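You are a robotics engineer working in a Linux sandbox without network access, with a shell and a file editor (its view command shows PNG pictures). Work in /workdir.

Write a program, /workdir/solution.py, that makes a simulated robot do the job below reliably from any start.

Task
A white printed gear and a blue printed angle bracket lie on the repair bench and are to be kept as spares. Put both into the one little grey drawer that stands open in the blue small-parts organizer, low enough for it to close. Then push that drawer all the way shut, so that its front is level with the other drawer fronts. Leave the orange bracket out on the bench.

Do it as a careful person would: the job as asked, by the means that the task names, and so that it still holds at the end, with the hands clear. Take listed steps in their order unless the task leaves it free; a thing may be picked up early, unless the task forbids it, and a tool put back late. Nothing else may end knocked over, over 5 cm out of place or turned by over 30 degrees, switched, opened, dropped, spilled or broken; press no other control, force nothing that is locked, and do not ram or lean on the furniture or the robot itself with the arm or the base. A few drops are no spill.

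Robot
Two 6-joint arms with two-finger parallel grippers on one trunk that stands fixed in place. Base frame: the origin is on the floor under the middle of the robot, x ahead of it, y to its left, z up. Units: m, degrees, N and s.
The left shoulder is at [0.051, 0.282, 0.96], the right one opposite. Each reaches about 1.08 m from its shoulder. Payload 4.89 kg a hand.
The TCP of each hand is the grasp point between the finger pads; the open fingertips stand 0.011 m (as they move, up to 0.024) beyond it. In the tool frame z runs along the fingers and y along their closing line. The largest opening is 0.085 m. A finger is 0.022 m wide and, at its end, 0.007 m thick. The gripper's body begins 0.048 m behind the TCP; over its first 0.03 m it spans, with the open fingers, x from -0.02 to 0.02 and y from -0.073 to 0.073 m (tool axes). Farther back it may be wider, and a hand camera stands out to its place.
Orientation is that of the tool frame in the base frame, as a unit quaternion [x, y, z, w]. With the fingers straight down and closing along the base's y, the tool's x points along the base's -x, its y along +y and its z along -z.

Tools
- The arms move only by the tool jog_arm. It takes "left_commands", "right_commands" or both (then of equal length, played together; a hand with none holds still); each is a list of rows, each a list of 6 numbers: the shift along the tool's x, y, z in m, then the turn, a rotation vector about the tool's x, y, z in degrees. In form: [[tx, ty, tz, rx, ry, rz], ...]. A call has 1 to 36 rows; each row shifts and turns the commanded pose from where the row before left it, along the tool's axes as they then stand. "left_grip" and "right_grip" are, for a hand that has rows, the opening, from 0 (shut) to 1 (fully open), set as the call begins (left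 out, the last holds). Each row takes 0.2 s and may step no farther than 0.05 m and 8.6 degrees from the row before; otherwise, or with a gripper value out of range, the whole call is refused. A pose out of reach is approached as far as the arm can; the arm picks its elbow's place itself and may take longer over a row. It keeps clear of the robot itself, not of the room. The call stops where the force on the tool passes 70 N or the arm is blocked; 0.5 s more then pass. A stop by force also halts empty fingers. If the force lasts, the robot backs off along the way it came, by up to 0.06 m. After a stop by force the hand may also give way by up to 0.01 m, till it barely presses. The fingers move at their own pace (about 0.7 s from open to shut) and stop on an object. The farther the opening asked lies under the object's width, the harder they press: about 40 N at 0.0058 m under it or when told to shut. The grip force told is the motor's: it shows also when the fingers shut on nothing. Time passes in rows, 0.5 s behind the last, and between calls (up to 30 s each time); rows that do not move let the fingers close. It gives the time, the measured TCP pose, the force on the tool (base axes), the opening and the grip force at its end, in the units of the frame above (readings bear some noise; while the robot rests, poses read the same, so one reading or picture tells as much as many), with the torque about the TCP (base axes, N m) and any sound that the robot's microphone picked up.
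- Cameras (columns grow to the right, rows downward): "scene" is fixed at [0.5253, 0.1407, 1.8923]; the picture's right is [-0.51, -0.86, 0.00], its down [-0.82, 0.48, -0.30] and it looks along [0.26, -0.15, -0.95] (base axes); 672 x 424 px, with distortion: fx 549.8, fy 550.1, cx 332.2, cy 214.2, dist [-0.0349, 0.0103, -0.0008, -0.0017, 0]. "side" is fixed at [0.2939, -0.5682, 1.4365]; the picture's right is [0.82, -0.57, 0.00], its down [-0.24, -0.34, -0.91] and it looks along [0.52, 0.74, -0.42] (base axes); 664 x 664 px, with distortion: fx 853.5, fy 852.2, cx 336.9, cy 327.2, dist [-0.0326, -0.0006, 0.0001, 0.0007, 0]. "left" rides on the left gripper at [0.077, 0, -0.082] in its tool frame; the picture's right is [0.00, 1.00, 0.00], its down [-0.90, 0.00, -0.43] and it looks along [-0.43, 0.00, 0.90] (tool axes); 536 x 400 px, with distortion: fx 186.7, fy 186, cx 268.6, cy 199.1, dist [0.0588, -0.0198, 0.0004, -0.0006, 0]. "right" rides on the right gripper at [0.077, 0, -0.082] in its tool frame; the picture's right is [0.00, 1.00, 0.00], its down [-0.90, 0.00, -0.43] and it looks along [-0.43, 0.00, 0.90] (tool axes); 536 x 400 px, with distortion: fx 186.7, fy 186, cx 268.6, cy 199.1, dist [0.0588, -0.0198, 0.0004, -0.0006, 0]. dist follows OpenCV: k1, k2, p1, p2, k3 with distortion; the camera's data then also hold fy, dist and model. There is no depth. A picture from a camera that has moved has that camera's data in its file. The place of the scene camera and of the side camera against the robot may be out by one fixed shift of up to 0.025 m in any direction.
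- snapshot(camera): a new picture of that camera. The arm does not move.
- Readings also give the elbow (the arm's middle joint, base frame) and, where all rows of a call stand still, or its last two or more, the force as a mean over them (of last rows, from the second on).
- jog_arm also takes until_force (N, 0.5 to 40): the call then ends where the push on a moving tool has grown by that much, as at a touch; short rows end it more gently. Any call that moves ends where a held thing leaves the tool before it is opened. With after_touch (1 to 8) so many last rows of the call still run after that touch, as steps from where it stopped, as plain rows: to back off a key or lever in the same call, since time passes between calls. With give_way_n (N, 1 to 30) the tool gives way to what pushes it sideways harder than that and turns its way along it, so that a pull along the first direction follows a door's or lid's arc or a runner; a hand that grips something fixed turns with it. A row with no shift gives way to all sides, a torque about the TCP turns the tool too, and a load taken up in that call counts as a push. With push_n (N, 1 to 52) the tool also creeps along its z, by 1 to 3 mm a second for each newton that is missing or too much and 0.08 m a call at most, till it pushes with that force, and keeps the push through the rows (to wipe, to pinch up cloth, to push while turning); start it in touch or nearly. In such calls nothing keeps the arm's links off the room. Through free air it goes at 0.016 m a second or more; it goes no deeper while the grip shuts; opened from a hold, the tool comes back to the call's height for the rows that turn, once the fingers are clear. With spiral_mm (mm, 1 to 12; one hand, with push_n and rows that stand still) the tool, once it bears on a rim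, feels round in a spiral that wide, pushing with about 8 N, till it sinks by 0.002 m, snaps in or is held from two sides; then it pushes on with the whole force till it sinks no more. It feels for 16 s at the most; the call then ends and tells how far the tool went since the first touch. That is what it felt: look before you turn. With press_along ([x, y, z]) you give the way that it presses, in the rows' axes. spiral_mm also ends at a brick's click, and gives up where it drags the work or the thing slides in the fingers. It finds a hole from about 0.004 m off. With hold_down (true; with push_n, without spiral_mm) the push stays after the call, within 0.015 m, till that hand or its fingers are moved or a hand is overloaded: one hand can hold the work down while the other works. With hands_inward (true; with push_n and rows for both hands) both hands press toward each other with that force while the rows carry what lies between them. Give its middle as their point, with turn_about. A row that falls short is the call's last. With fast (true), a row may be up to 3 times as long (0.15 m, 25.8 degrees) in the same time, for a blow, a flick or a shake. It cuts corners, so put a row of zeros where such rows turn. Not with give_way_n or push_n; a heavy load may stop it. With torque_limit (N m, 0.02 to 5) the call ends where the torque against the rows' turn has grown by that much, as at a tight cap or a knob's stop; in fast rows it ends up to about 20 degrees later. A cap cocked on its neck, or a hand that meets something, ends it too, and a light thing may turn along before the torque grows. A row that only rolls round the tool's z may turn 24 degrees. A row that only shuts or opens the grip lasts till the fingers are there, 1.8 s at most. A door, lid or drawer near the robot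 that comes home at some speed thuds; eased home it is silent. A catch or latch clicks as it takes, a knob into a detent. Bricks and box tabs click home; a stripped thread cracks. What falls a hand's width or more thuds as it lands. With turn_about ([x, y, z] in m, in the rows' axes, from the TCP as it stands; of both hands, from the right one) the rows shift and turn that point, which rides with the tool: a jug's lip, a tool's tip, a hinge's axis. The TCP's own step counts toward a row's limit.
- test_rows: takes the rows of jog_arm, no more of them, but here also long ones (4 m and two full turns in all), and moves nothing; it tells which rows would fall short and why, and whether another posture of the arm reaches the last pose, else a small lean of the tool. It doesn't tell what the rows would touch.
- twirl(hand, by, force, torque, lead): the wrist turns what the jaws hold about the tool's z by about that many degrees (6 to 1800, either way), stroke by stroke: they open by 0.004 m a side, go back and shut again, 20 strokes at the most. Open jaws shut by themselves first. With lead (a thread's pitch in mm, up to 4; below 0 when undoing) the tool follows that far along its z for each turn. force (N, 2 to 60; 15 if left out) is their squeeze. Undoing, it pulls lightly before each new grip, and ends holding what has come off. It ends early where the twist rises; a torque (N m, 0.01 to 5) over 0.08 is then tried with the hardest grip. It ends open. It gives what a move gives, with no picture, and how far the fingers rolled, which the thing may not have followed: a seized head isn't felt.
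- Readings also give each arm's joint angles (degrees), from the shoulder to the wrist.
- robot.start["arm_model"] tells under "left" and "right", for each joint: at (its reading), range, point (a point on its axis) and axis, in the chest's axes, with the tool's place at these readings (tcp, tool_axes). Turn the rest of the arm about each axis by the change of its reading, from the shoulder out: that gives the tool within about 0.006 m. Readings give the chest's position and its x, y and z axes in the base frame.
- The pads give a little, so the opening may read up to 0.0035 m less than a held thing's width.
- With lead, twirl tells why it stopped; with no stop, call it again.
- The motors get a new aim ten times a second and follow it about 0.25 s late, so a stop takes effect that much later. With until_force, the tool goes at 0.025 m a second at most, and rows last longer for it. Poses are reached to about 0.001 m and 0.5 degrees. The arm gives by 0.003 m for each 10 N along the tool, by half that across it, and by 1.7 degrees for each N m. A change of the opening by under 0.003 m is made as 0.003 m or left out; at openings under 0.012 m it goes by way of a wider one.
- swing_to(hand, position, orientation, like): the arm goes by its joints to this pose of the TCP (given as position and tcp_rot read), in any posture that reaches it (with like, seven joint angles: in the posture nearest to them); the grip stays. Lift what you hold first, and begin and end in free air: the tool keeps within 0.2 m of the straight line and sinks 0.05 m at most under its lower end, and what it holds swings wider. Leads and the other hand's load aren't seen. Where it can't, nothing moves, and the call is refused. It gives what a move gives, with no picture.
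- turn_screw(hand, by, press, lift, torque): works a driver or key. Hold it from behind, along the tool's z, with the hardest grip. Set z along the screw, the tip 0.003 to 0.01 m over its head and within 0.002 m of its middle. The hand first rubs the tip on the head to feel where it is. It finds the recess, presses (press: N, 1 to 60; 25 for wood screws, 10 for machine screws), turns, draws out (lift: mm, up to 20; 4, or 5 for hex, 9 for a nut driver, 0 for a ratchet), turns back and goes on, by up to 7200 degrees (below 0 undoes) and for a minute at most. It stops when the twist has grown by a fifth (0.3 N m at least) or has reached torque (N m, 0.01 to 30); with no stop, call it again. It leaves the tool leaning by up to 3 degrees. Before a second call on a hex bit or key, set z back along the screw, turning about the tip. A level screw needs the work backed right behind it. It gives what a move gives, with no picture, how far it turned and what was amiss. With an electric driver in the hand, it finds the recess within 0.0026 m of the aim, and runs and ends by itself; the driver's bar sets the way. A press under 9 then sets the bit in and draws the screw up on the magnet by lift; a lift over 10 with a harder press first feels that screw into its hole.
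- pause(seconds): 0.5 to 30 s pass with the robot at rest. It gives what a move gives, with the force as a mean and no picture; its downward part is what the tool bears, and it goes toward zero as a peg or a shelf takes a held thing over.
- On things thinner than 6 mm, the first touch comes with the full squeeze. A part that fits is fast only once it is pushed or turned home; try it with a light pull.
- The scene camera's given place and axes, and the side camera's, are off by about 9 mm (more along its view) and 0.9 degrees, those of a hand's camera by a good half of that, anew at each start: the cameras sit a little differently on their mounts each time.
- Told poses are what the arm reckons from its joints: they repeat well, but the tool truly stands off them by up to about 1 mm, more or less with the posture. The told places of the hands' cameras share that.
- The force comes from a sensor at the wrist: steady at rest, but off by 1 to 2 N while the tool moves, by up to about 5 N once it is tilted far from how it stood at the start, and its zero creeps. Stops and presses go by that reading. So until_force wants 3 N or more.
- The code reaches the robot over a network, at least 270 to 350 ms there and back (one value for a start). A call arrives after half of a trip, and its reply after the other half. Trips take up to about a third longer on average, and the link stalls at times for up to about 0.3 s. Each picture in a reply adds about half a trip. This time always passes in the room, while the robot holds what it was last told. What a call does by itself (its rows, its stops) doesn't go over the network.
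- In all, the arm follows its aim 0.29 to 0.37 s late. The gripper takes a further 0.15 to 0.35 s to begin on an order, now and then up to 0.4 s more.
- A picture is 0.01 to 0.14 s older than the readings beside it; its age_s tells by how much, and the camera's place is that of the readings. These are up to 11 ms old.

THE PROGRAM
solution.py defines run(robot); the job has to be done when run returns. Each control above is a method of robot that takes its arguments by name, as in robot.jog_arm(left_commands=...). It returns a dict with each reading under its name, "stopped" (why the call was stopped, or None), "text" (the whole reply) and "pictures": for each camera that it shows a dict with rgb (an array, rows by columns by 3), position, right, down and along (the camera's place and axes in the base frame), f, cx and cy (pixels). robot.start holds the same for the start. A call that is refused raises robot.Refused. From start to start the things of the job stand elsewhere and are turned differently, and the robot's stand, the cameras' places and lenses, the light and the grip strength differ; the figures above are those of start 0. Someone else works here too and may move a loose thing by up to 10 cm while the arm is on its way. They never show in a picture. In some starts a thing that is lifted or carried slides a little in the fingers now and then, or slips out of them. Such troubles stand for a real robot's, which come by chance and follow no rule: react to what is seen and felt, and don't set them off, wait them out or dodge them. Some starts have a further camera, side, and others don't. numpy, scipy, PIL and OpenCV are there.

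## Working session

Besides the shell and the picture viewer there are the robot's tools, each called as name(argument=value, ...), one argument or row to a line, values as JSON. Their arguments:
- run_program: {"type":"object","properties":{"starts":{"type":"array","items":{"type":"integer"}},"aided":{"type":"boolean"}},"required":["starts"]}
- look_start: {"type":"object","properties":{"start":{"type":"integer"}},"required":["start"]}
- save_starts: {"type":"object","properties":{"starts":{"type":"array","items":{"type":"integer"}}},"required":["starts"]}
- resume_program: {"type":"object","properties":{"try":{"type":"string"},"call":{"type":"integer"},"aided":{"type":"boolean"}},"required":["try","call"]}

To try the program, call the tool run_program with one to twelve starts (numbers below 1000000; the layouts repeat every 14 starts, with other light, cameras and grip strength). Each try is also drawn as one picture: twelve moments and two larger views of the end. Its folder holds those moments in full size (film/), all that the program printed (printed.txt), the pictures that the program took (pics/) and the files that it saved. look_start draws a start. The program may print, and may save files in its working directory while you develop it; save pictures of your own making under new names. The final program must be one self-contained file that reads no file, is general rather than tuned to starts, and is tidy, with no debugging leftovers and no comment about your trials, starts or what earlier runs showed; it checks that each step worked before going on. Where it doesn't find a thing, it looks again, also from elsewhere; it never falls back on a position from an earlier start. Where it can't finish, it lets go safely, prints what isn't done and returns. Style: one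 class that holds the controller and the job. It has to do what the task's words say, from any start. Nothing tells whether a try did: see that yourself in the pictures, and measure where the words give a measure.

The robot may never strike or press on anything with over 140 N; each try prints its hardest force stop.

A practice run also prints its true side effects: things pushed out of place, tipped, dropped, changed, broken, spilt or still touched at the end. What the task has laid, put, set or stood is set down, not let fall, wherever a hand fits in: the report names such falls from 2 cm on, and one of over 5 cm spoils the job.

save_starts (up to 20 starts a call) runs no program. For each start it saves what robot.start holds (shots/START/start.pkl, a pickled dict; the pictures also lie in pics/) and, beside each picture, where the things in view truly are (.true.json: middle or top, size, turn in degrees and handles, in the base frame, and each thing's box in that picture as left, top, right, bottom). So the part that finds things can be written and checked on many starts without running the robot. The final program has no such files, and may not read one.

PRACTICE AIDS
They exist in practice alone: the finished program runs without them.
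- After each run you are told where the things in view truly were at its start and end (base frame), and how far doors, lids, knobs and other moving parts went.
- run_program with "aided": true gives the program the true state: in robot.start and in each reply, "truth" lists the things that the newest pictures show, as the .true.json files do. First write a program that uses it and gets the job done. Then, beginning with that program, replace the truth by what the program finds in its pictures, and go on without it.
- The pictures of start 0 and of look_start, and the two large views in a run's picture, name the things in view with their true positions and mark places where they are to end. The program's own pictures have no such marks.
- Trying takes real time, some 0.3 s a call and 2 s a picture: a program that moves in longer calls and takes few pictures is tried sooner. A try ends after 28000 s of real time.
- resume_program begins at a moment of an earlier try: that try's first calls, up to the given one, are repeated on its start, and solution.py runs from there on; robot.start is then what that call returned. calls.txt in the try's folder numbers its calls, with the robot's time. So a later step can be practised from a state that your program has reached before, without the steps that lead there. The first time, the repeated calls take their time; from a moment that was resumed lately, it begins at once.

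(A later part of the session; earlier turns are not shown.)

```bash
        filled, bench = (height > 0.006) & (height < CLUTTER), 0
        for view in views:
            green = view.rgb[..., 1]
            mat = view.mat > 0.4
            bare = wide_parts(mat & (green > 0.45 * np.median(np.r_[green[mat], 100])), 5, 0)
            outline = cv2.convexHull(self.project(view, placed(thing, "corners")).round().astype(np.int32))
            cv2.polylines(cv2.fillConvexPoly(bare, outline, 1), [outline], True, 1, 7)
            bench = np.maximum(bench, sample(bare, self.project(view, points[height == 0])))
            bare = np.maximum(bare, wide_parts(view.grey > 0.3, 45, 6))
            filled[filled] = sample(bare, self.project(view, points[filled])) < 0.5
        filled = ndimage.binary_opening(filled.reshape(shape), np.ones((2, 2, 2)))
        distance = ndimage.distance_transform_edt(~filled) - ndimage.distance_transform_edt(filled)
        room = ndimage.distance_transform_edt(np.pad(bench.reshape(shape[:2]) > 0.5, 1))[1:-1, 1:-1]
        self.clutter = SimpleNamespace(corner=corner, cell=cell, distance=cell * distance if filled.any() else distance + 1,
                                       free_spots=points[height == 0].reshape(*shape[:2], 3)[::5, ::5][cell * room[::5, ::5] > 0.055])

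    # ------------------------------------------------------------------ cameras

    def snapshot(self, camera):
        return make_view(camera, self.robot.snapshot(camera=camera)["pictures"][camera])

    def eye(self, view, mount=None):
        """The camera's place and axes, corrected for how it sits on its mount."""
        mount = self.mounts[view.camera] if mount is None else mount
        return view.position + view.axes @ mount[:3], view.axes @ Rotation.from_rotvec(mount[3:]).as_matrix()

    def project(self, view, points, mount=None):
        position, axes = self.eye(view, mount)
        x, y, z = np.moveaxis((points - position) @ axes, -1, 0)
        x, y = x / np.maximum(z, 1e-4), y / np.maximum(z, 1e-4)
        k1, k2, p1, p2, k3 = view.dist
        r2 = np.minimum(x * x + y * y, ((view.centre / view.focus) ** 2).sum())
        gain = 1 + r2 * (k1 + r2 * (k2 + r2 * k3)) + 2 * (p1 * np.clip(y, -2, 2) + p2 * np.clip(x, -2, 2))
        return np.clip(np.stack([x * gain + p2 * r2, y * gain + p1 * r2], -1) * view.focus + view.centre, -3e3, 3e3)

    def plan_view(self, view, image, middle, half, cell):
        """The image laid onto the level square round this middle, and the places of its cells."""
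        steps = cell * np.arange(-round(half / cell), round(half / cell) + 1)
        places = (grid(steps, steps, (0,)) + middle).reshape(len(steps), len(steps), 3)
        return sample(image, self.project(view, places)), places

    def viewpoint(self, target, eye, margin):
        """The hand pose whose camera sees the target well and is as near to the wanted eye as can be."""
        arm, bearing = self.arms[self.hand], self.bearing(self.hand, target)
        options = grid(np.arange(-0.5, 0.11, 0.025), (-0.04, 0, 0.04), (0, 0.03, 0.07, 0.13),
                       np.arange(-160, 161, 16), np.arange(-30, 41, 10))
        eyes = eye + options[:, :3] @ turn("z", bearing).T
        poses = np.c_[eyes, options[:, 3:] + (bearing, 0)]
        axes = tool_axes(poses)
        sight = np.einsum("ni,nij->nj", target - eyes, axes) @ arm.camera_axes
        across, down = sight[:, :2].T / np.maximum(sight[:, 2], 1e-3)
        poses[:, :3] -= axes @ arm.camera_place
        cost = ((options[:, :3] ** 2).sum(1) / 0.04 ** 2 + (across / 0.3) ** 2 + ((down + 0.2) / 0.35) ** 2
                + (poses[:, 4] / 25) ** 2 + ((poses[:, 3] - self.unwound(self.hand, self.pose())[3]) / 150) ** 2
                + self.strain(self.hand, poses))
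        usable = np.isfinite(cost) & (down > -0.75) & (down < 0.1) & (np.abs(across) < 0.8)
        skin = hand_skin(FULL_OPENING)
        points = carried(poses[usable], skin[::11])
        usable[usable] = (self.furniture_gap(points).min(1) > margin) & (points[..., 2].min(1) > BENCH + CLUTTER + 0.008)

        def examine(index):
            if self.furniture_gap(carried(poses[index], skin)).min() < margin:
                return np.inf, None
            return 8 * self.hidden(target + ring(0.02, 0, 8), eyes[index]).mean(), poses[index]

        return next(ranked(np.where(usable, cost, np.inf), examine, 600), (None,))[-1]

    def look(self, target, eye, margin=0.018):
        """A picture of the target from the working hand."""
        pose = self.viewpoint(target, eye, margin)
        if pose is not None:
            self.travel(pose, opening=FULL_OPENING)
        return self.snapshot(self.hand)

    # ------------------------------------------------------------------ seeing the drawer

    def likeness(self, views, places):
        """How well the organizer with its open drawer, standing at these places (x, y, yaw), explains the views."""
        cos, sin = np.cos(np.radians(places[:, 2:])), np.sin(np.radians(places[:, 2:]))
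        score = np.zeros(len(places))
        for colour, weight, local in PATCHES:
            x, y, z = local.T
            points = np.stack([places[:, :1] + cos * x - sin * y, places[:, 1:2] + sin * x + cos * y, BENCH + z + 0 * cos], -1)
            for view in views:
                score += weight * sample(getattr(view, colour), self.project(view, points)).mean(1)
        return score / len(views)

    def likeliest_near(self, views, place, shift, spin):
        for shrink in (1, 0.6, 0.36, 0.2):
            places = place + grid(*[np.linspace(-shrink, shrink, 7)] * 3) * (shift, shift, spin)
            scores = self.likeness(views, places)
            place = places[scores > scores.max() - 0.02].mean(0)
        return place

    def spot_drawer(self, views):
        """The likeliest place (x, y, yaw) of the drawer, judged by colours alone."""
        spots = grid(np.arange(-1.0, 1.3, 0.02), np.arange(-1.5, 1.5, 0.02), (BENCH + RIM,))
        spots = spots[np.min([apart(spots, arm.base) for arm in self.arms.values()], 0) < 1.2]
        promise = sum(sample(view.grey, self.project(view, spots[:, None] + ring(0.035, 0, 8))).mean(1)
                      * np.minimum(sample(view.mat, self.project(view, spots[:, None] + ring(0.11, -0.03, 16))).mean(1), 0.5)
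                      for view in views)
        spots = spots[np.argsort(-promise)[:500], :2]
        places = np.vstack([np.c_[spots - 0.045 * turn("z", yaw)[:2, 0], np.full(len(spots), yaw)] for yaw in range(0, 360, 8)])
        return self.likeliest_near(views, places[self.likeness(views, places).argmax()], 0.025, 8)

    def organizer_edges(self, view):
        """Rows of visible edge points in the drawer's frame: place, direction, the way to the paler side,
        whether the edge stays with the case, and whether it shows by colour rather than by brightness."""
        eye, out = self.to_drawer(self.eye(view)[0]), self.drawer[4]
        x, y, z = np.eye(3)
        edges = []

        def add(start, way, length, pale, in_case, step, by_colour=False):
            for point in start + np.outer(np.arange(step / 2, length, step), way):
                edges.append([*point, *way, *pale, in_case, by_colour])

        def add_rod(start, way, length, radius, in_case):
            side = np.cross(way, start + way * length / 2 + in_case * out * x - eye)
            side /= np.linalg.norm(side)
            for pale in (side, -side):
                add(start + radius * pale, way, length, pale, in_case, 0.005)

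        for column, row in itertools.product(range(3), range(3)):
            front, in_case = column * COLUMN * y + row * ROW * z, column + row > 0
            add_rod(front + (-BAR_OUT, 0.002 - BAR_HALF, BAR_HEIGHT), y, 2 * BAR_HALF - 0.004, BAR_RADIUS, in_case)
            for sign, level in ((-1, BOTTOM), (1, RIM)):
                if in_case:
                    add(front + (0, sign * HALF_WIDTH, BOTTOM), z, RIM - BOTTOM, -sign * y, True, 0.008)
                    add(front + (0, -HALF_WIDTH, level), y, 2 * HALF_WIDTH, -sign * z, True, 0.016)
                else:
                    add_rod(front + (-0.016, sign * POST_SIDE, BAR_HEIGHT), x, 0.014, POST_RADIUS, False)
        front_seen = eye[0] < 0
        add((0, -HALF_WIDTH, BOTTOM if front_seen else RIM), y, 2 * HALF_WIDTH, x, False, 0.004, True)
        for sign in (-1, 1):
            side_seen = sign * eye[1] > HALF_WIDTH
            add((0, sign * HALF_WIDTH, BOTTOM if side_seen else RIM), x, out - 0.03, -sign * y, False, 0.004, True)
            if side_seen != front_seen:
                add((0, sign * HALF_WIDTH, BOTTOM), z, RIM - BOTTOM, x if side_seen else -sign * y, False, 0.004, True)
        edges = np.array(edges)
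        points = edges[:, :3] + np.outer(edges[:, 9] * out, x)
        sight = points[:, None] + np.linspace(0.02, 0.6, 30)[:, None] * (eye - points)[:, None]
        behind = ((sight > (0, -HALF_WIDTH, 0)) & (sight < (out, HALF_WIDTH, RIM))).all(-1).any(1)
        return edges[~(behind & (edges[:, 9] > 0))]

    def edge_pixels(self, view, edges, drawer, mount=None, shift=0.0):
        points = edges[:, :3] + np.outer(edges[:, 9], (drawer[4], 0, 0)) + shift
        return self.project(view, points @ turn("z", drawer[3]).T + drawer[:3], mount)

    def match_edges(self, view, spread):
        """The edge points in the clear, their normals in the picture, where along these it has such an edge, and how surely."""
        edges = self.organizer_edges(view)
        pixels = self.edge_pixels(view, edges, self.drawer)
        along, pale = (self.edge_pixels(view, edges, self.drawer, shift=0.001 * edges[:, i:i + 3]) - pixels for i in (3, 6))
        normal = along[:, ::-1] * (1, -1) / np.maximum(np.linalg.norm(along, axis=1, keepdims=True), 1e-9)
        normal *= np.sign((normal * pale).sum(1, keepdims=True))
        offsets = np.arange(-2.5 * spread - 2, 2.5 * spread + 2.1, 0.5)
        strip = pixels[:, None] + offsets[:, None] * normal[:, None]
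        red, green, _ = np.moveaxis(sample(view.rgb, strip), -1, 0)
        profile = np.where(edges[:, 10:] > 0, 3 * (red - 0.82 * green), red)
        slope = 2 * ndimage.gaussian_filter1d(profile, 1.4, axis=1, order=1, mode="nearest")
        step = np.maximum(slope, 0) ** 2 * sample(view.clear, strip)
        weight = step / (60 + ndimage.maximum_filter1d(step, 13, axis=1)) * np.exp(-0.5 * (offsets / spread) ** 2)
        total = weight.sum(1)
        found = (pixels * normal).sum(1) + weight @ offsets / (total + 1e-9)
        use = sample(view.clear, pixels) > 0.9
        return edges[use], normal[use], found[use], (total / (total + 0.5))[use]

    def fit_drawer(self, views, case=False, mount=False):
        """Fit how far the drawer is out to the edges in the working hand's views, and with that the case and the
        camera's mount if asked. The fit is kept only if it meets most edges; returns the share that it meets."""
        before = self.drawer, self.mounts[self.hand]
        expected = np.r_[slid(self.drawer, 0)[:2], BENCH, self.drawer[3:], np.zeros(6) if mount else before[1]]
        doubt = np.r_[CASE_DOUBT, SLIDE_DOUBT, MOUNT_DOUBT]
        free = np.array([case] * 4 + [True] + [mount] * 6)
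        values = np.r_[slid(self.drawer, 0)[:4], self.drawer[4], before[1]]

        def misses(guess, matches):
            values[free] = guess
            drawer = slid(np.r_[values[:4], 0], values[4])
            return np.concatenate([((values - expected) / doubt)[free]] + [
                ((self.edge_pixels(view, edges, drawer, values[5:]) * normal).sum(1) - found) * sure
                for view, (edges, normal, found, sure) in zip(views, matches)])

        for spread in np.repeat((8, 5, 3, 2, 1.2) if case or mount else (4, 2, 1.2), 4):
            matches = [self.match_edges(view, spread) for view in views]
            values[free] = least_squares(misses, values[free], args=(matches,), x_scale=doubt[free], loss="soft_l1",
                                         f_scale=spread / 2, max_nfev=3).x
            self.drawer, self.mounts[self.hand] = slid(np.r_[values[:4], 0], values[4]), values[5:].copy()
        met = np.concatenate([sure > 0.6 for *_, sure in matches])
        own = np.concatenate([edges[:, 9] == 0 for edges, *_ in matches])
        share = min(met[part].sum() / max(part.sum(), 30) for part in (own, ~own))
        if share < 0.7:
            self.drawer, self.mounts[self.hand] = before
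        return share

    def look_round_drawer(self):
        return [self.look(self.from_drawer((0.03, 0, RIM + 0.003)), self.from_drawer(eye), 0.03)
                for eye in ((-0.1, -0.13, 0.19), (-0.1, 0, 0.2), (-0.1, 0.13, 0.19))]

    def drawer_guesses(self):
        """Places of the drawer, from ever wider looks round."""
        first = {camera: make_view(camera, picture) for camera, picture in self.robot.start["pictures"].items()}
        yield self.spot_drawer([first["scene"]])
        for hand in HANDS:
            self.park(hand)
        fixed = [self.snapshot(camera) for camera in self.fixed_cameras]
        yield self.spot_drawer(fixed[:1])
        yield self.spot_drawer(fixed + [first[hand] for hand in HANDS])
        for hand, swing in itertools.product(HANDS, (-25, 25, 75)):
            self.use(hand)
            base = self.arms[hand].base
            yaw = swing * np.sign(base[1])
            self.move([*base[:2] + 0.55 * turn("z", yaw)[:2, 0], BENCH + 0.33, yaw, 25])
            yield self.spot_drawer([self.snapshot(hand)])

    def find_drawer(self):
        """Find the open drawer and measure it closely, and on it how the nearer hand's camera sits."""
        for guess in self.drawer_guesses():
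            self.use(self.nearest_first(guess)[0])
            self.drawer = np.array([*guess[:2], BENCH, guess[2], OPEN])
            overview = self.look(self.from_drawer((0.05, 0, RIM + 0.003)), self.from_drawer((-0.14, 0, 0.31)), 0.07)
            for x, y in self.likeliest_near([overview], guess, 0.05, 2)[:2] + 0.02 * grid(*[(0, -1, 1)] * 2):
                self.drawer = np.array([x, y, BENCH, guess[2], OPEN])
                if self.fit_drawer([overview], case=True, mount=True) > 0.8:
                    if self.fit_drawer([overview, *self.look_round_drawer()], case=True, mount=True) > 0.75:
                        self.calibrated.add(self.hand)
                        return
                    self.park(self.hand)
                    break
            self.drawer, self.mounts[self.hand] = None, np.zeros(6)
        raise RuntimeError("the open drawer was not found")

    # ------------------------------------------------------------------ seeing the things

    def blobs(self, model, view, middle, half):
        """Places on the bench where the view shows a patch of the thing's colour and size, the likeliest first."""
        inner, outer = (0.018, 0.034) if model is GEAR else (0.014, 0.062)
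        level = np.array([*middle[:2], BENCH + 0.012])
        colour, places = self.plan_view(view, getattr(view, model.colour), level, half + outer, 0.003)
        mat = self.plan_view(view, view.mat, level, half + outer, 0.003)[0]
        radius = np.hypot(*np.mgrid[-23:24, -23:24]) * 0.003
        core, rim = (mask / mask.sum() for mask in (radius < inner, np.abs(radius - outer) < 0.004))
        score = cv2.filter2D(colour, -1, core - rim) - 0.6 * ramp(cv2.filter2D(mat, -1, rim), 0.6, 0)
        score[apart(places, middle) > half] = 0
        found = []
        while score.max() > 0.45 and len(found) < 8:
            labels = ndimage.label(score > 0.7 * score.max())[0]
            patch = labels == labels.ravel()[score.argmax()]
            place = places[patch].mean(0)
            found.append((score.max() - 0.4 * apart(place, middle), place))
            score[patch | (apart(places, place) < 0.045)] = 0
        return [place for _, place in sorted(found, key=lambda blob: -blob[0]) if not self.in_drawer(place)]

    def gear_signs(self, view, middle, half):
        """For each place of a level square: how clearly the view shows a ring of teeth round it, and a bore in it."""
        shade, pale = (self.plan_view(view, image, middle, half + 0.028, 0.001)[0] for image in (view.shade, view.grey))
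        x, y = np.mgrid[-28:29, -28:29] * 0.001
        band = np.exp(-0.5 * ((np.hypot(x, y) - GEAR_RADIUS + 0.0025) / 0.0016) ** 2)
        band /= band.sum()
        detail = shade - cv2.GaussianBlur(shade, (0, 0), 3)
        wave = np.hypot(*[cv2.filter2D(detail, -1, band * part(TEETH * np.arctan2(y, x))) for part in (np.cos, np.sin)])
        teeth = wave / np.sqrt(np.maximum(cv2.filter2D(detail ** 2, -1, band), 0) + 0.02 ** 2)
        bore = cv2.GaussianBlur(shade, (0, 0), 3.5) - cv2.GaussianBlur(shade, (0, 0), 1.3)
        return (np.array([teeth, bore]) * ramp(cv2.blur(pale, (25, 25)), 0.2, 0.5))[:, 28:-28, 28:-28]

    def fit_gear(self, views, near, half):
        """The gear as these views show it, or None. The bore lies above the teeth unless the gear is upside down."""
        levels = [np.array([*near[:2], BENCH + z]) for z in np.arange(0.002, 0.058, 0.002)]
        signs = np.array([[self.gear_signs(view, level, half) for level in levels] for view in views])
        teeth, bore, hub = signs[:, :, 0], signs[:, :, 1], round((GEAR_HEIGHT - GEAR_DISC) / 0.002)
        scores = np.array([teeth[:, :-hub] + bore[:, hub:], teeth[:, hub:] + bore[:, hub:]]).mean(1)
        scores = ndimage.gaussian_filter(scores, (0, 0.7, 0.7, 0.7), mode="nearest")
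        rest, level, i, j = np.unravel_index(scores.argmax(), scores.shape)
        if np.sort(teeth[:, level + rest * hub, i, j])[-2] < 0.2 or np.sort(bore[:, level + hub, i, j])[-2] < 0.15:
            return None
        foot = levels[level + hub] + (0.001 * i - half, 0.001 * j - half, -GEAR_HEIGHT)
        if foot[2] - self.ground(foot) < 0.005:
            foot[2] = self.ground(foot)
        rest = GEAR.rests[rest]
        return SimpleNamespace(model=GEAR, rest=rest, axes=rest.axes, origin=foot - (0, 0, rest.foot))

    def blue_outline(self, view, middle, half, ways):
        """The eye, how far the blue patch reaches each way on the level of the middle, and which ends are seen freely."""
        blue, places = self.plan_view(view, view.blue, middle, half, 0.0007)
        labels = ndimage.label(blue > 0.45)[0]
        sizes = np.bincount(labels.ravel(), minlength=2)[1:]
        if sizes.max() < 600:
            return None
        places = places[labels == 1 + sizes.argmax()]
        reach = places @ ways.T
        eye, beyond = self.eye(view)[0], places[reach.argmax(0)] + 0.003 * ways
        return eye, reach.max(0), (sample(view.clear, self.project(view, beyond)) > 0.9) & ~self.hidden(beyond, eye)

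    def fit_bracket(self, views, near, half):
        """The bracket whose outlines fit these views best, or None."""
        middle, ways = np.array([*near[:2], BENCH + 0.022]), ring(1, 0, 24)
        outlines = [outline for view in views if (outline := self.blue_outline(view, middle, half + 0.05, ways))]
        if len(outlines) < 2:
            return None
        eyes, reach, free = map(np.array, zip(*outlines))
        centre = 2 * (reach @ ways).mean(0) / len(ways)
        ground = self.ground(centre)

        def lying(values, rest):
            axes = Rotation.from_rotvec([*values[4:], 0]).as_matrix() @ turn("z", np.degrees(values[3])) @ rest.axes
            return SimpleNamespace(model=BRACKET, rest=rest, axes=axes, origin=values[:3] - (0, 0, (BRACKET.corners @ axes[2]).min()))

        def misses(values, rest):
            rays = placed(lying(values, rest), "core") - eyes[:, None]
            scale = (middle[2] - eyes[:, None, 2:]) / rays[..., 2:]
            miss = ((eyes[:, None] + rays * scale) @ ways.T + FILLET * scale).max(1) - reach
            return np.r_[np.where(free, miss, np.minimum(miss, 0)).ravel(), values[2] - ground, values[4:] / 30] / 0.001

        fit, rest = min(((least_squares(misses, [*centre[:2], ground, yaw, 0, 0], args=(rest,), loss="soft_l1", max_nfev=15,
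                                        x_scale=[0.01] * 3 + [0.3] * 3), rest)
                         for rest in BRACKET.rests for yaw in np.radians(np.arange(0, 360, 60))), key=lambda pair: pair[0].cost)
        if fit.cost > 10 + free.sum():
            return None
        flat = fit.x[2] - ground < 0.004 and np.hypot(*fit.x[4:]) < np.radians(6)
        return lying(np.r_[fit.x[:2], ground, fit.x[3], 0, 0] if flat else fit.x, rest)

    def still_there(self, thing):
        view = self.snapshot(self.hand)
        pixels = self.project(view, placed(thing, "inner"))
        clear = sample(view.clear, pixels) > 0.9
        return clear.sum() < 5 or sample(getattr(view, thing.model.colour), pixels)[clear].mean() > 0.7

    def fit(self, model, views, near, half):
        return (self.fit_gear if model is GEAR else self.fit_bracket)(views, near, half)

    def inspect_drawer(self, model, expected=None):
        """The thing as it lies in the drawer, or None."""
        self.use(self.nearest_first(self.drawer)[0])
        middle = self.from_drawer((0.068, 0, 0.024))
        target = middle if expected is None else np.array([*expected[:2], middle[2]])
        views = [self.look(target, self.from_drawer(eye)) for eye in ((0.02, -0.06, 0.19), (0.03, 0, 0.2), (0.02, 0.06, 0.19))]
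        self.fit_drawer(views)
        self.clutter = None
        thing = self.fit(model, views, middle, 0.052)
        return thing if thing and self.in_drawer(middle_of(thing), 0.01) else None

    def look_over(self, place):
        """A picture from well above a place on the bench, by a hand that gets near it."""
        hands = self.nearest_first(self.drawer)
        self.use(hands[0] if apart(self.arms[hands[0]].base, place) < 1.0 else self.nearest_first(place)[0])
        place = np.array([*place[:2], BENCH + 0.012])
        return self.look(place, place + turn("z", self.bearing(self.hand, place)) @ (-0.1, 0, 0.26))

    def inspect_bench(self, model, place, overview):
        """The thing as it lies at this place of the overview, or None; also maps what lies round it."""
        ahead = turn("z", self.bearing(self.hand, place))
        views = [overview] + [self.look(place, place + ahead @ eye) for eye in ((0, -0.09, 0.18), (0.06, 0, 0.19), (0, 0.09, 0.18))]
        thing = self.fit(model, views, place, 0.025)
        if thing:
            self.map_clutter(views, thing)
        return thing

    def leads(self, model, last):
        """Places where the thing may be, from ever wider looks round."""
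        front, inside = self.from_drawer((-0.15, 0, 0)), self.from_drawer((0.068, 0, 0))
        if last is None:
            yield from self.blobs(model, make_view("scene", self.robot.start["pictures"]["scene"]), front, 0.9)[:1]
        else:
            yield last
            yield from [front, inside] if self.in_drawer(last, 0.1) else []
        for hand in HANDS:
            self.park(hand)
        for camera in self.fixed_cameras:
            yield from self.blobs(model, self.snapshot(camera), front, 0.9)[:2]
        yield inside
        yield from self.from_drawer([(-0.15, side, 0) for side in (0, -0.22, -0.44, 0.22, 0.44)] + [(0.03, -0.25, 0)])

    def find(self, model, last):
        """The thing, looked for first where it was last known to be."""
        refuted = []
        for lead in self.leads(model, last):
            if self.in_drawer(lead):
                thing = self.inspect_drawer(model, lead)
                if thing:
                    return thing
                continue
            overview = self.look_over(lead)
            for place in self.blobs(model, overview, lead, 0.16)[:2]:
                if sum(apart(place, other) < 0.015 for other in refuted) < 2:
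                    thing = self.inspect_bench(model, place, overview)
                    if thing:
                        return thing
                    refuted.append(place)
        raise RuntimeError(f"the {model.name} was not found")

    # ------------------------------------------------------------------ planning

    def way_in(self, hand, pose, skin):
        """The cost of coming down straight to this pose, and the pose in free air from which that is done best."""
        if self.furniture_gap(carried(pose, skin)).min() < 0.003:
            return np.inf, None
        inside = self.in_drawer(pose[:3])
        clear = self.drawer[2] + (RIM + 0.02 if inside else CLUTTER + 0.01)
        best, above_best = np.inf, None
        for back, more_tilt in ((0, 0), (0.02, 0), (0.04, 0), (-0.02, 0), (0, 8), (-0.012, 8), (0.03, 8), (-0.04, 0)):
            above = pose + (*(-back * turn("z", pose[3])[:2, 0]), 0, 0, more_tilt)
            above[2] += clear - carried(above, skin)[:, 2].min()
            path = np.linspace(pose, above, 10)
            cost = self.strain(hand, path[1:]).max() + more_tilt / 16 + abs(back) * (2 if inside else 10)
            if cost < best:
                points = carried(path, skin)
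                gap = self.furniture_gap(points).min()
                cost += (0.008 / gap) ** 2 if gap > 0.003 else np.inf
                cost += lack(self.clutter_gap(points).min(), 0.014, 0.006)
                if cost < best:
                    best, above_best = cost, above
            if best < 0.05:
                break
        return best, above_best

    def grasps(self, hand, thing, release_tilts):
        """Yields the clear ways to take the thing, best first, for letting it go at one of these leans of the hand."""
        options, poses, costs = [], [], []
        for (point, axis, width, cost), flip, tilt in itertools.product(thing.rest.grips, (90, -90), range(-45, 46, 5)):
            pose, lean = np.array([0, 0, 0, heading(thing.axes @ axis) + flip, tilt], float), np.radians(tilt)
            tip = thing.axes @ point + thing.origin + turn("z", pose[3]) @ (0.008 * np.sin(lean), 0, 0.011 * abs(np.sin(lean)))
            pose[:3] = tip - tool_axes(pose)[:, 2] * tip_reach(width)
            held = in_hand(thing, pose)
            askew = settling(thing.model, tool_axes(grid([0], [0], [0], [0], release_tilts)) @ held.axes)[0].min()
            off_centre = (held.axes @ thing.model.centre + held.origin) @ (np.cos(lean), 0, -np.sin(lean))
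            tried = sum(apart(pose, other) < 0.02 and abs(wrap(pose[3] - other[3])) < 40 and abs(tilt - other[4]) < 12
                        for other in self.failed_grasps)
            options.append((width, width + 0.018))
            poses.append(pose)
            costs.append(np.inf if askew > 33 else cost + (askew / 20) ** 2 + (tilt / thing.model.tilt_scale) ** 2 + 4 * tried
                         + ((off_centre - 0.003) / 0.012) ** 2 + 0.2 * (wrap(pose[3] - self.bearing(hand, tip)) / 90) ** 2)

        def examine(index):
            skin = hand_skin(options[index][1])
            if carried(poses[index], skin)[:, 2].min() < self.drawer[2] + 0.003:
                return np.inf, None
            return self.way_in(hand, poses[index], skin)

        for cost, index, above in ranked(np.array(costs) + self.strain(hand, np.array(poses)), examine):
            yield SimpleNamespace(cost=cost, pose=poses[index], above=above, width=options[index][0], opening=options[index][1])

    def set_downs(self, held, options):
        """For options (x, y, z, yaw, tilt) in the drawer's frame: the hand poses that put the held thing's foot
        there, its corners, the cost of its lean, and how far it sinks once let go."""
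        poses = options[:, :5] * (0, 0, 0, 1, 1)
        corners = carried(poses, placed(held, "corners"))
        low, high = corners.min(1), corners.max(1)
        poses[:, :3] = options[:, :3] - np.c_[(low + high)[:, :2] / 2, low[:, 2]]
        lean, sink = settling(held.model, tool_axes(poses) @ held.axes)
        return poses, corners + poses[:, None, :3], np.where(lean < 33, (lean / 20) ** 2, np.inf), sink

    def best_place(self, hand, held, width, poses, costs):
        opening = width + (0.01 if width < 0.03 else 0.006)
        skin = np.vstack([hand_skin(opening), placed(held)])
        for cost, index, above in ranked(costs + self.strain(hand, poses) + 0.3, lambda i: self.way_in(hand, poses[i], skin)):
            return SimpleNamespace(cost=cost, pose=poses[index], above=above, opening=opening)
        return None

    def drawer_place(self, hand, held, width):
        """How to set the held thing down in the drawer: deep if the other one is to follow, else beside or at worst on it."""
        other = next((thing for name, thing in self.stowed.items() if name != held.model.name), None)
        top = FLOOR if other is None else self.to_drawer(placed(other))[:, 2].max()
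        options = grid(np.arange(0.03, 0.112, 0.004), np.arange(-0.032, 0.033, 0.008),
                       sorted({top, *(FLOOR + np.array([0, 0.006, 0.012, 0.022]))}), np.arange(-20, 21, 10), np.arange(0, 46, 5))
        poses, corners, cost, sink = self.set_downs(held, options)
        front, side = corners[..., 0].min(1), HALF_WIDTH - WALL - np.abs(corners[..., 1]).max(1)
        fall = options[:, 2] - FLOOR
        cost += (options[:, 3] / 30) ** 2 + lack(front, 0.015, 0.005) + lack(side, 0.012, 0.005)
        if other is None:
            cost += lack(front, 0.07, 0.008)
        else:
            ways = ring(1, 0, 36).T
            gap = ((corners @ ways).min(1) - (self.to_drawer(placed(other)) @ ways).max(0)).max(1)
            on_top = (gap <= 0.001) & (options[:, 2] == top) & (corners[..., 2].max(1) < RIM + sink)
            balance = apart(carried(poses, middle_of(held)[None])[:, 0], self.to_drawer(middle_of(other)))
            cost += np.where(on_top, 25 + (balance / 0.004) ** 2, np.where(gap > 0.001, lack(gap, 0.012, 0.004), np.inf))
            fall[on_top] = 0
        cost += fall / 0.003 + lack(0.014, fall + sink, 0.003)
        cost[(front < 0.008) | (side < 0.004)] = np.inf
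        return self.best_place(hand, held, width, self.from_drawer(poses), cost)

    def bench_place(self, hand, held, width):
        """How to set the held thing down on free bench, where the hand nearest the drawer can take it easily."""
        spots = self.to_drawer(self.clutter.free_spots)
        turns = grid(np.arange(0, 360, 20), np.arange(-40, 41, 10))
        options = np.c_[np.repeat(spots, len(turns), 0), np.tile(turns, (len(spots), 1))]
        poses, _, cost, _ = self.set_downs(held, options)
        poses, taker = self.from_drawer(poses), self.nearest_first(self.drawer)[0]
        again = [poses * (1, 1, 1, 1, 0) + (0, 0, 0.1, flip, 25) for flip in (0, 180)]
        cost += 2 * self.strain(taker, np.array(again)).min(0) + apart(options, (-0.15, 0)) / 0.1
        return self.best_place(hand, held, width, poses, cost) if len(spots) else None

    def plans(self, hand, thing, choose_place, release_tilts):
        """A few whole plans (cost, hand, grasp, place) for moving the thing with this hand."""
        found = []
        for grasp in itertools.islice(self.grasps(hand, thing, release_tilts), 10):
            place = choose_place(hand, in_hand(thing, grasp.pose), grasp.width)
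            if place:
                found.append((grasp.cost + place.cost, hand, grasp, place))
            if len(found) == 4:
                break
        return found

    def plan(self, thing):
        """The best plan that brings the thing into the drawer or, if that is awkward, to a handier place; or None."""
        hands, found = self.nearest_first(self.drawer), []
        for extra, hand in zip((0, 5), hands):
            tilts = [tilt for tilt in range(20, 46, 5) if self.strain(hand, self.from_drawer([0.06, 0, 0.06, 0, tilt])) < 1.2]
            if tilts and all(cost > extra for cost, *_ in found):
                found += [(cost + extra, *rest) for cost, *rest in self.plans(hand, thing, self.drawer_place, tilts[0] + np.array([-5, 0, 5]))]
        for extra, hand in zip((14, 16), hands):
            if self.clutter and not self.stowed_blocks(found) and all(cost > extra for cost, *_ in found):
                found += [(cost + extra, *rest) for cost, *rest in self.plans(hand, thing, self.bench_place, np.arange(-40, 41, 10))]
        return min(found, key=lambda plan: plan[0])[1:] if found else None

    def stowed_blocks(self, plans):
        """Whether it is only for want of room in the drawer that these plans are poor."""
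        return any(grasp.cost < 6 for _, _, grasp, _ in plans)

    # ------------------------------------------------------------------ the job

    def pick(self, thing, grasp):
        """Take hold of the thing, if it is still where it was seen."""
        if not self.travel(grasp.above, opening=grasp.opening):
            self.failed_grasps.append(grasp.pose)
            return
        if self.ease(grasp.pose) < 0.004 and self.still_there(thing):
            self.grip(0)
            self.holding = abs(self.width() - grasp.width) < 0.004
            if self.holding:
                return
            self.grip(grasp.opening)
        self.failed_grasps.append(grasp.pose)
        self.move(grasp.above, step=0.015)

    def release(self, way):
        self.holding = False
        self.grip(way.opening)
        self.move(way.above, step=0.015)

    def carry(self, thing, grasp, place):
        """Carry the held thing to its place, or back if the way there is barred. Returns where it should be now."""
        held = in_hand(thing, self.pose())

        def whereabouts():
            return carried(self.pose(), middle_of(held)[None])[0]

        self.move(grasp.above, step=0.015)
        if not self.holding:
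            self.move(grasp.above, step=0.015)
            return middle_of(thing)
        for way in (place, grasp):
            arrived = self.travel(way.above, held)
            if not self.holding:
                break
            if arrived or way is grasp:
                short = self.ease(way.pose - (0, 0, 0.004, 0, 0))
                if short < 0.024 or not self.holding or way is grasp:
                    spot = whereabouts()
                    self.release(way)
                    return spot
                self.move(way.above, step=0.015)
            self.failed_grasps.append(grasp.pose)
        return whereabouts()

    def lies_well(self, thing):
        """Whether the thing is under the drawer's rim, and leaves room in front if the other one is to follow."""
        points = self.to_drawer(placed(thing))
        return points[:, 2].max() < RIM + 0.002 and bool(self.stowed or points[:, 0].min() > 0.058)

    def stow(self, model):
        """Get the thing into the drawer and see it lie there."""
        last, shifts = None, 0
        for _ in range(9):
            thing = self.find(model, last)
            inside = self.in_drawer(middle_of(thing))
            shifts += inside
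            plan = None if inside and (self.lies_well(thing) or shifts > 3) else self.plan(thing)
            if plan is None and inside:
                self.stowed[model.name] = thing
                return
            if plan is None:
                raise RuntimeError(f"there is no clear way to take the {model.name}")
            hand, grasp, place = plan
            self.use(hand)
            self.pick(thing, grasp)
            last = self.carry(thing, grasp, place) if self.holding else middle_of(thing)
        raise RuntimeError(f"the {model.name} did not stay in the fingers")

    def push_pose(self, depth, tilt):
        """The pose in which the back of the shut fingers has pushed the handle in by this depth."""
        axes = tool_axes(np.array([0, 0, 0, 0, tilt], float))
        tcp = (depth - BAR_OUT, 0, BAR_HEIGHT) + axes @ (BAR_RADIUS + 0.011, 0, 0.006 - tip_reach(0))
        return self.from_drawer([*tcp, 0, tilt])

    def push_drawer(self):
        """Push the drawer home, ever more slowly, until it stops."""
        out = self.drawer[4]
        tilt = min((45, 40, 35, 30), key=lambda t: self.strain(self.hand, self.push_pose(out + 0.008, t)) + ((t - 30) / 12) ** 2)
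        before = self.push_pose(-0.02, tilt)
        above = before + (0, 0, 0.085, 0, 0)
        self.travel(above, opening=0)
        if self.ease(before) < 0.004:
            for left, step, force in ((0.02, 0.005, 15), (0.005, 0.002, 12), (-0.008, 0.0006, 7)):
                if left < out + 0.015:
                    self.move(self.push_pose(out - left, tilt), step=step, until_force=force)
            depth = self.to_drawer(self.pose()[:3])[0] - self.to_drawer(self.push_pose(0, tilt)[:3])[0]
            before = self.push_pose(depth - 0.04, tilt)
            above = self.push_pose(depth - 0.07, tilt) + (0, 0, 0.085, 0, 0)
            self.move(before, step=0.015)
            self.drawer = slid(self.drawer, np.clip(out - depth, 0, out))
        self.move(above, step=0.02)

    def shut_drawer(self):
        """Shut the drawer and see that its front is level with the others."""
        self.use(self.nearest_first(self.drawer)[0])
        for _ in range(3):
            self.push_drawer()
            target = self.from_drawer((-BAR_OUT - 0.01, 0, 0.04))
            self.fit_drawer([self.look(target, self.from_drawer((-0.14, side, 0.19))) for side in (-0.06, 0.06)])
            if self.drawer[4] < 0.002:
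                return
        raise RuntimeError(f"the drawer still stands out by {1000 * self.drawer[4]:.0f} mm")

    def let_go(self):
        """Set down whatever is still held, and take the hand away."""
        if self.holding:
            above = self.pose()
            self.ease(above - (0, 0, above[2] - BENCH - 0.025, 0, 0))
            self.release(SimpleNamespace(opening=self.width() + 0.01, above=above))
        self.park(self.hand)

    def attempt(self, step, *arguments):
        """Run a step of the job; True if it worked, else says why not."""
        try:
            step(*arguments)
            return True
        except (RuntimeError, self.robot.Refused) as trouble:
            print(f"Trouble: {trouble}")
            if step != self.let_go:
                self.attempt(self.let_go)
            return False

    def run(self):
        if self.attempt(self.find_drawer):
            for model in (GEAR, BRACKET) * 2:
                if model.name not in self.stowed:
                    self.attempt(self.stow, model)
        missing = [model.name for model in (GEAR, BRACKET) if model.name not in self.stowed]
        if missing:
            print(f"Not done: the {' and the '.join(missing)} did not get into the drawer, which is left open.")
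        elif not self.attempt(self.shut_drawer):
            print("Not done: the gear and the bracket are in the drawer, but it is not shut.")
        else:
            self.attempt(self.let_go)
            print("Done: the gear and the bracket are in the drawer, and it is shut.")


def run(robot):
    SparesJob(robot).run()
E
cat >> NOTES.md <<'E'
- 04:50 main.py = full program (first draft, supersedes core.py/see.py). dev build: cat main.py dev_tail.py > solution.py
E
python3 -c "import main"; python3 --version; wc main.py
```

```text
Python 3.13.15
 1124  7308 62458 main.py
```

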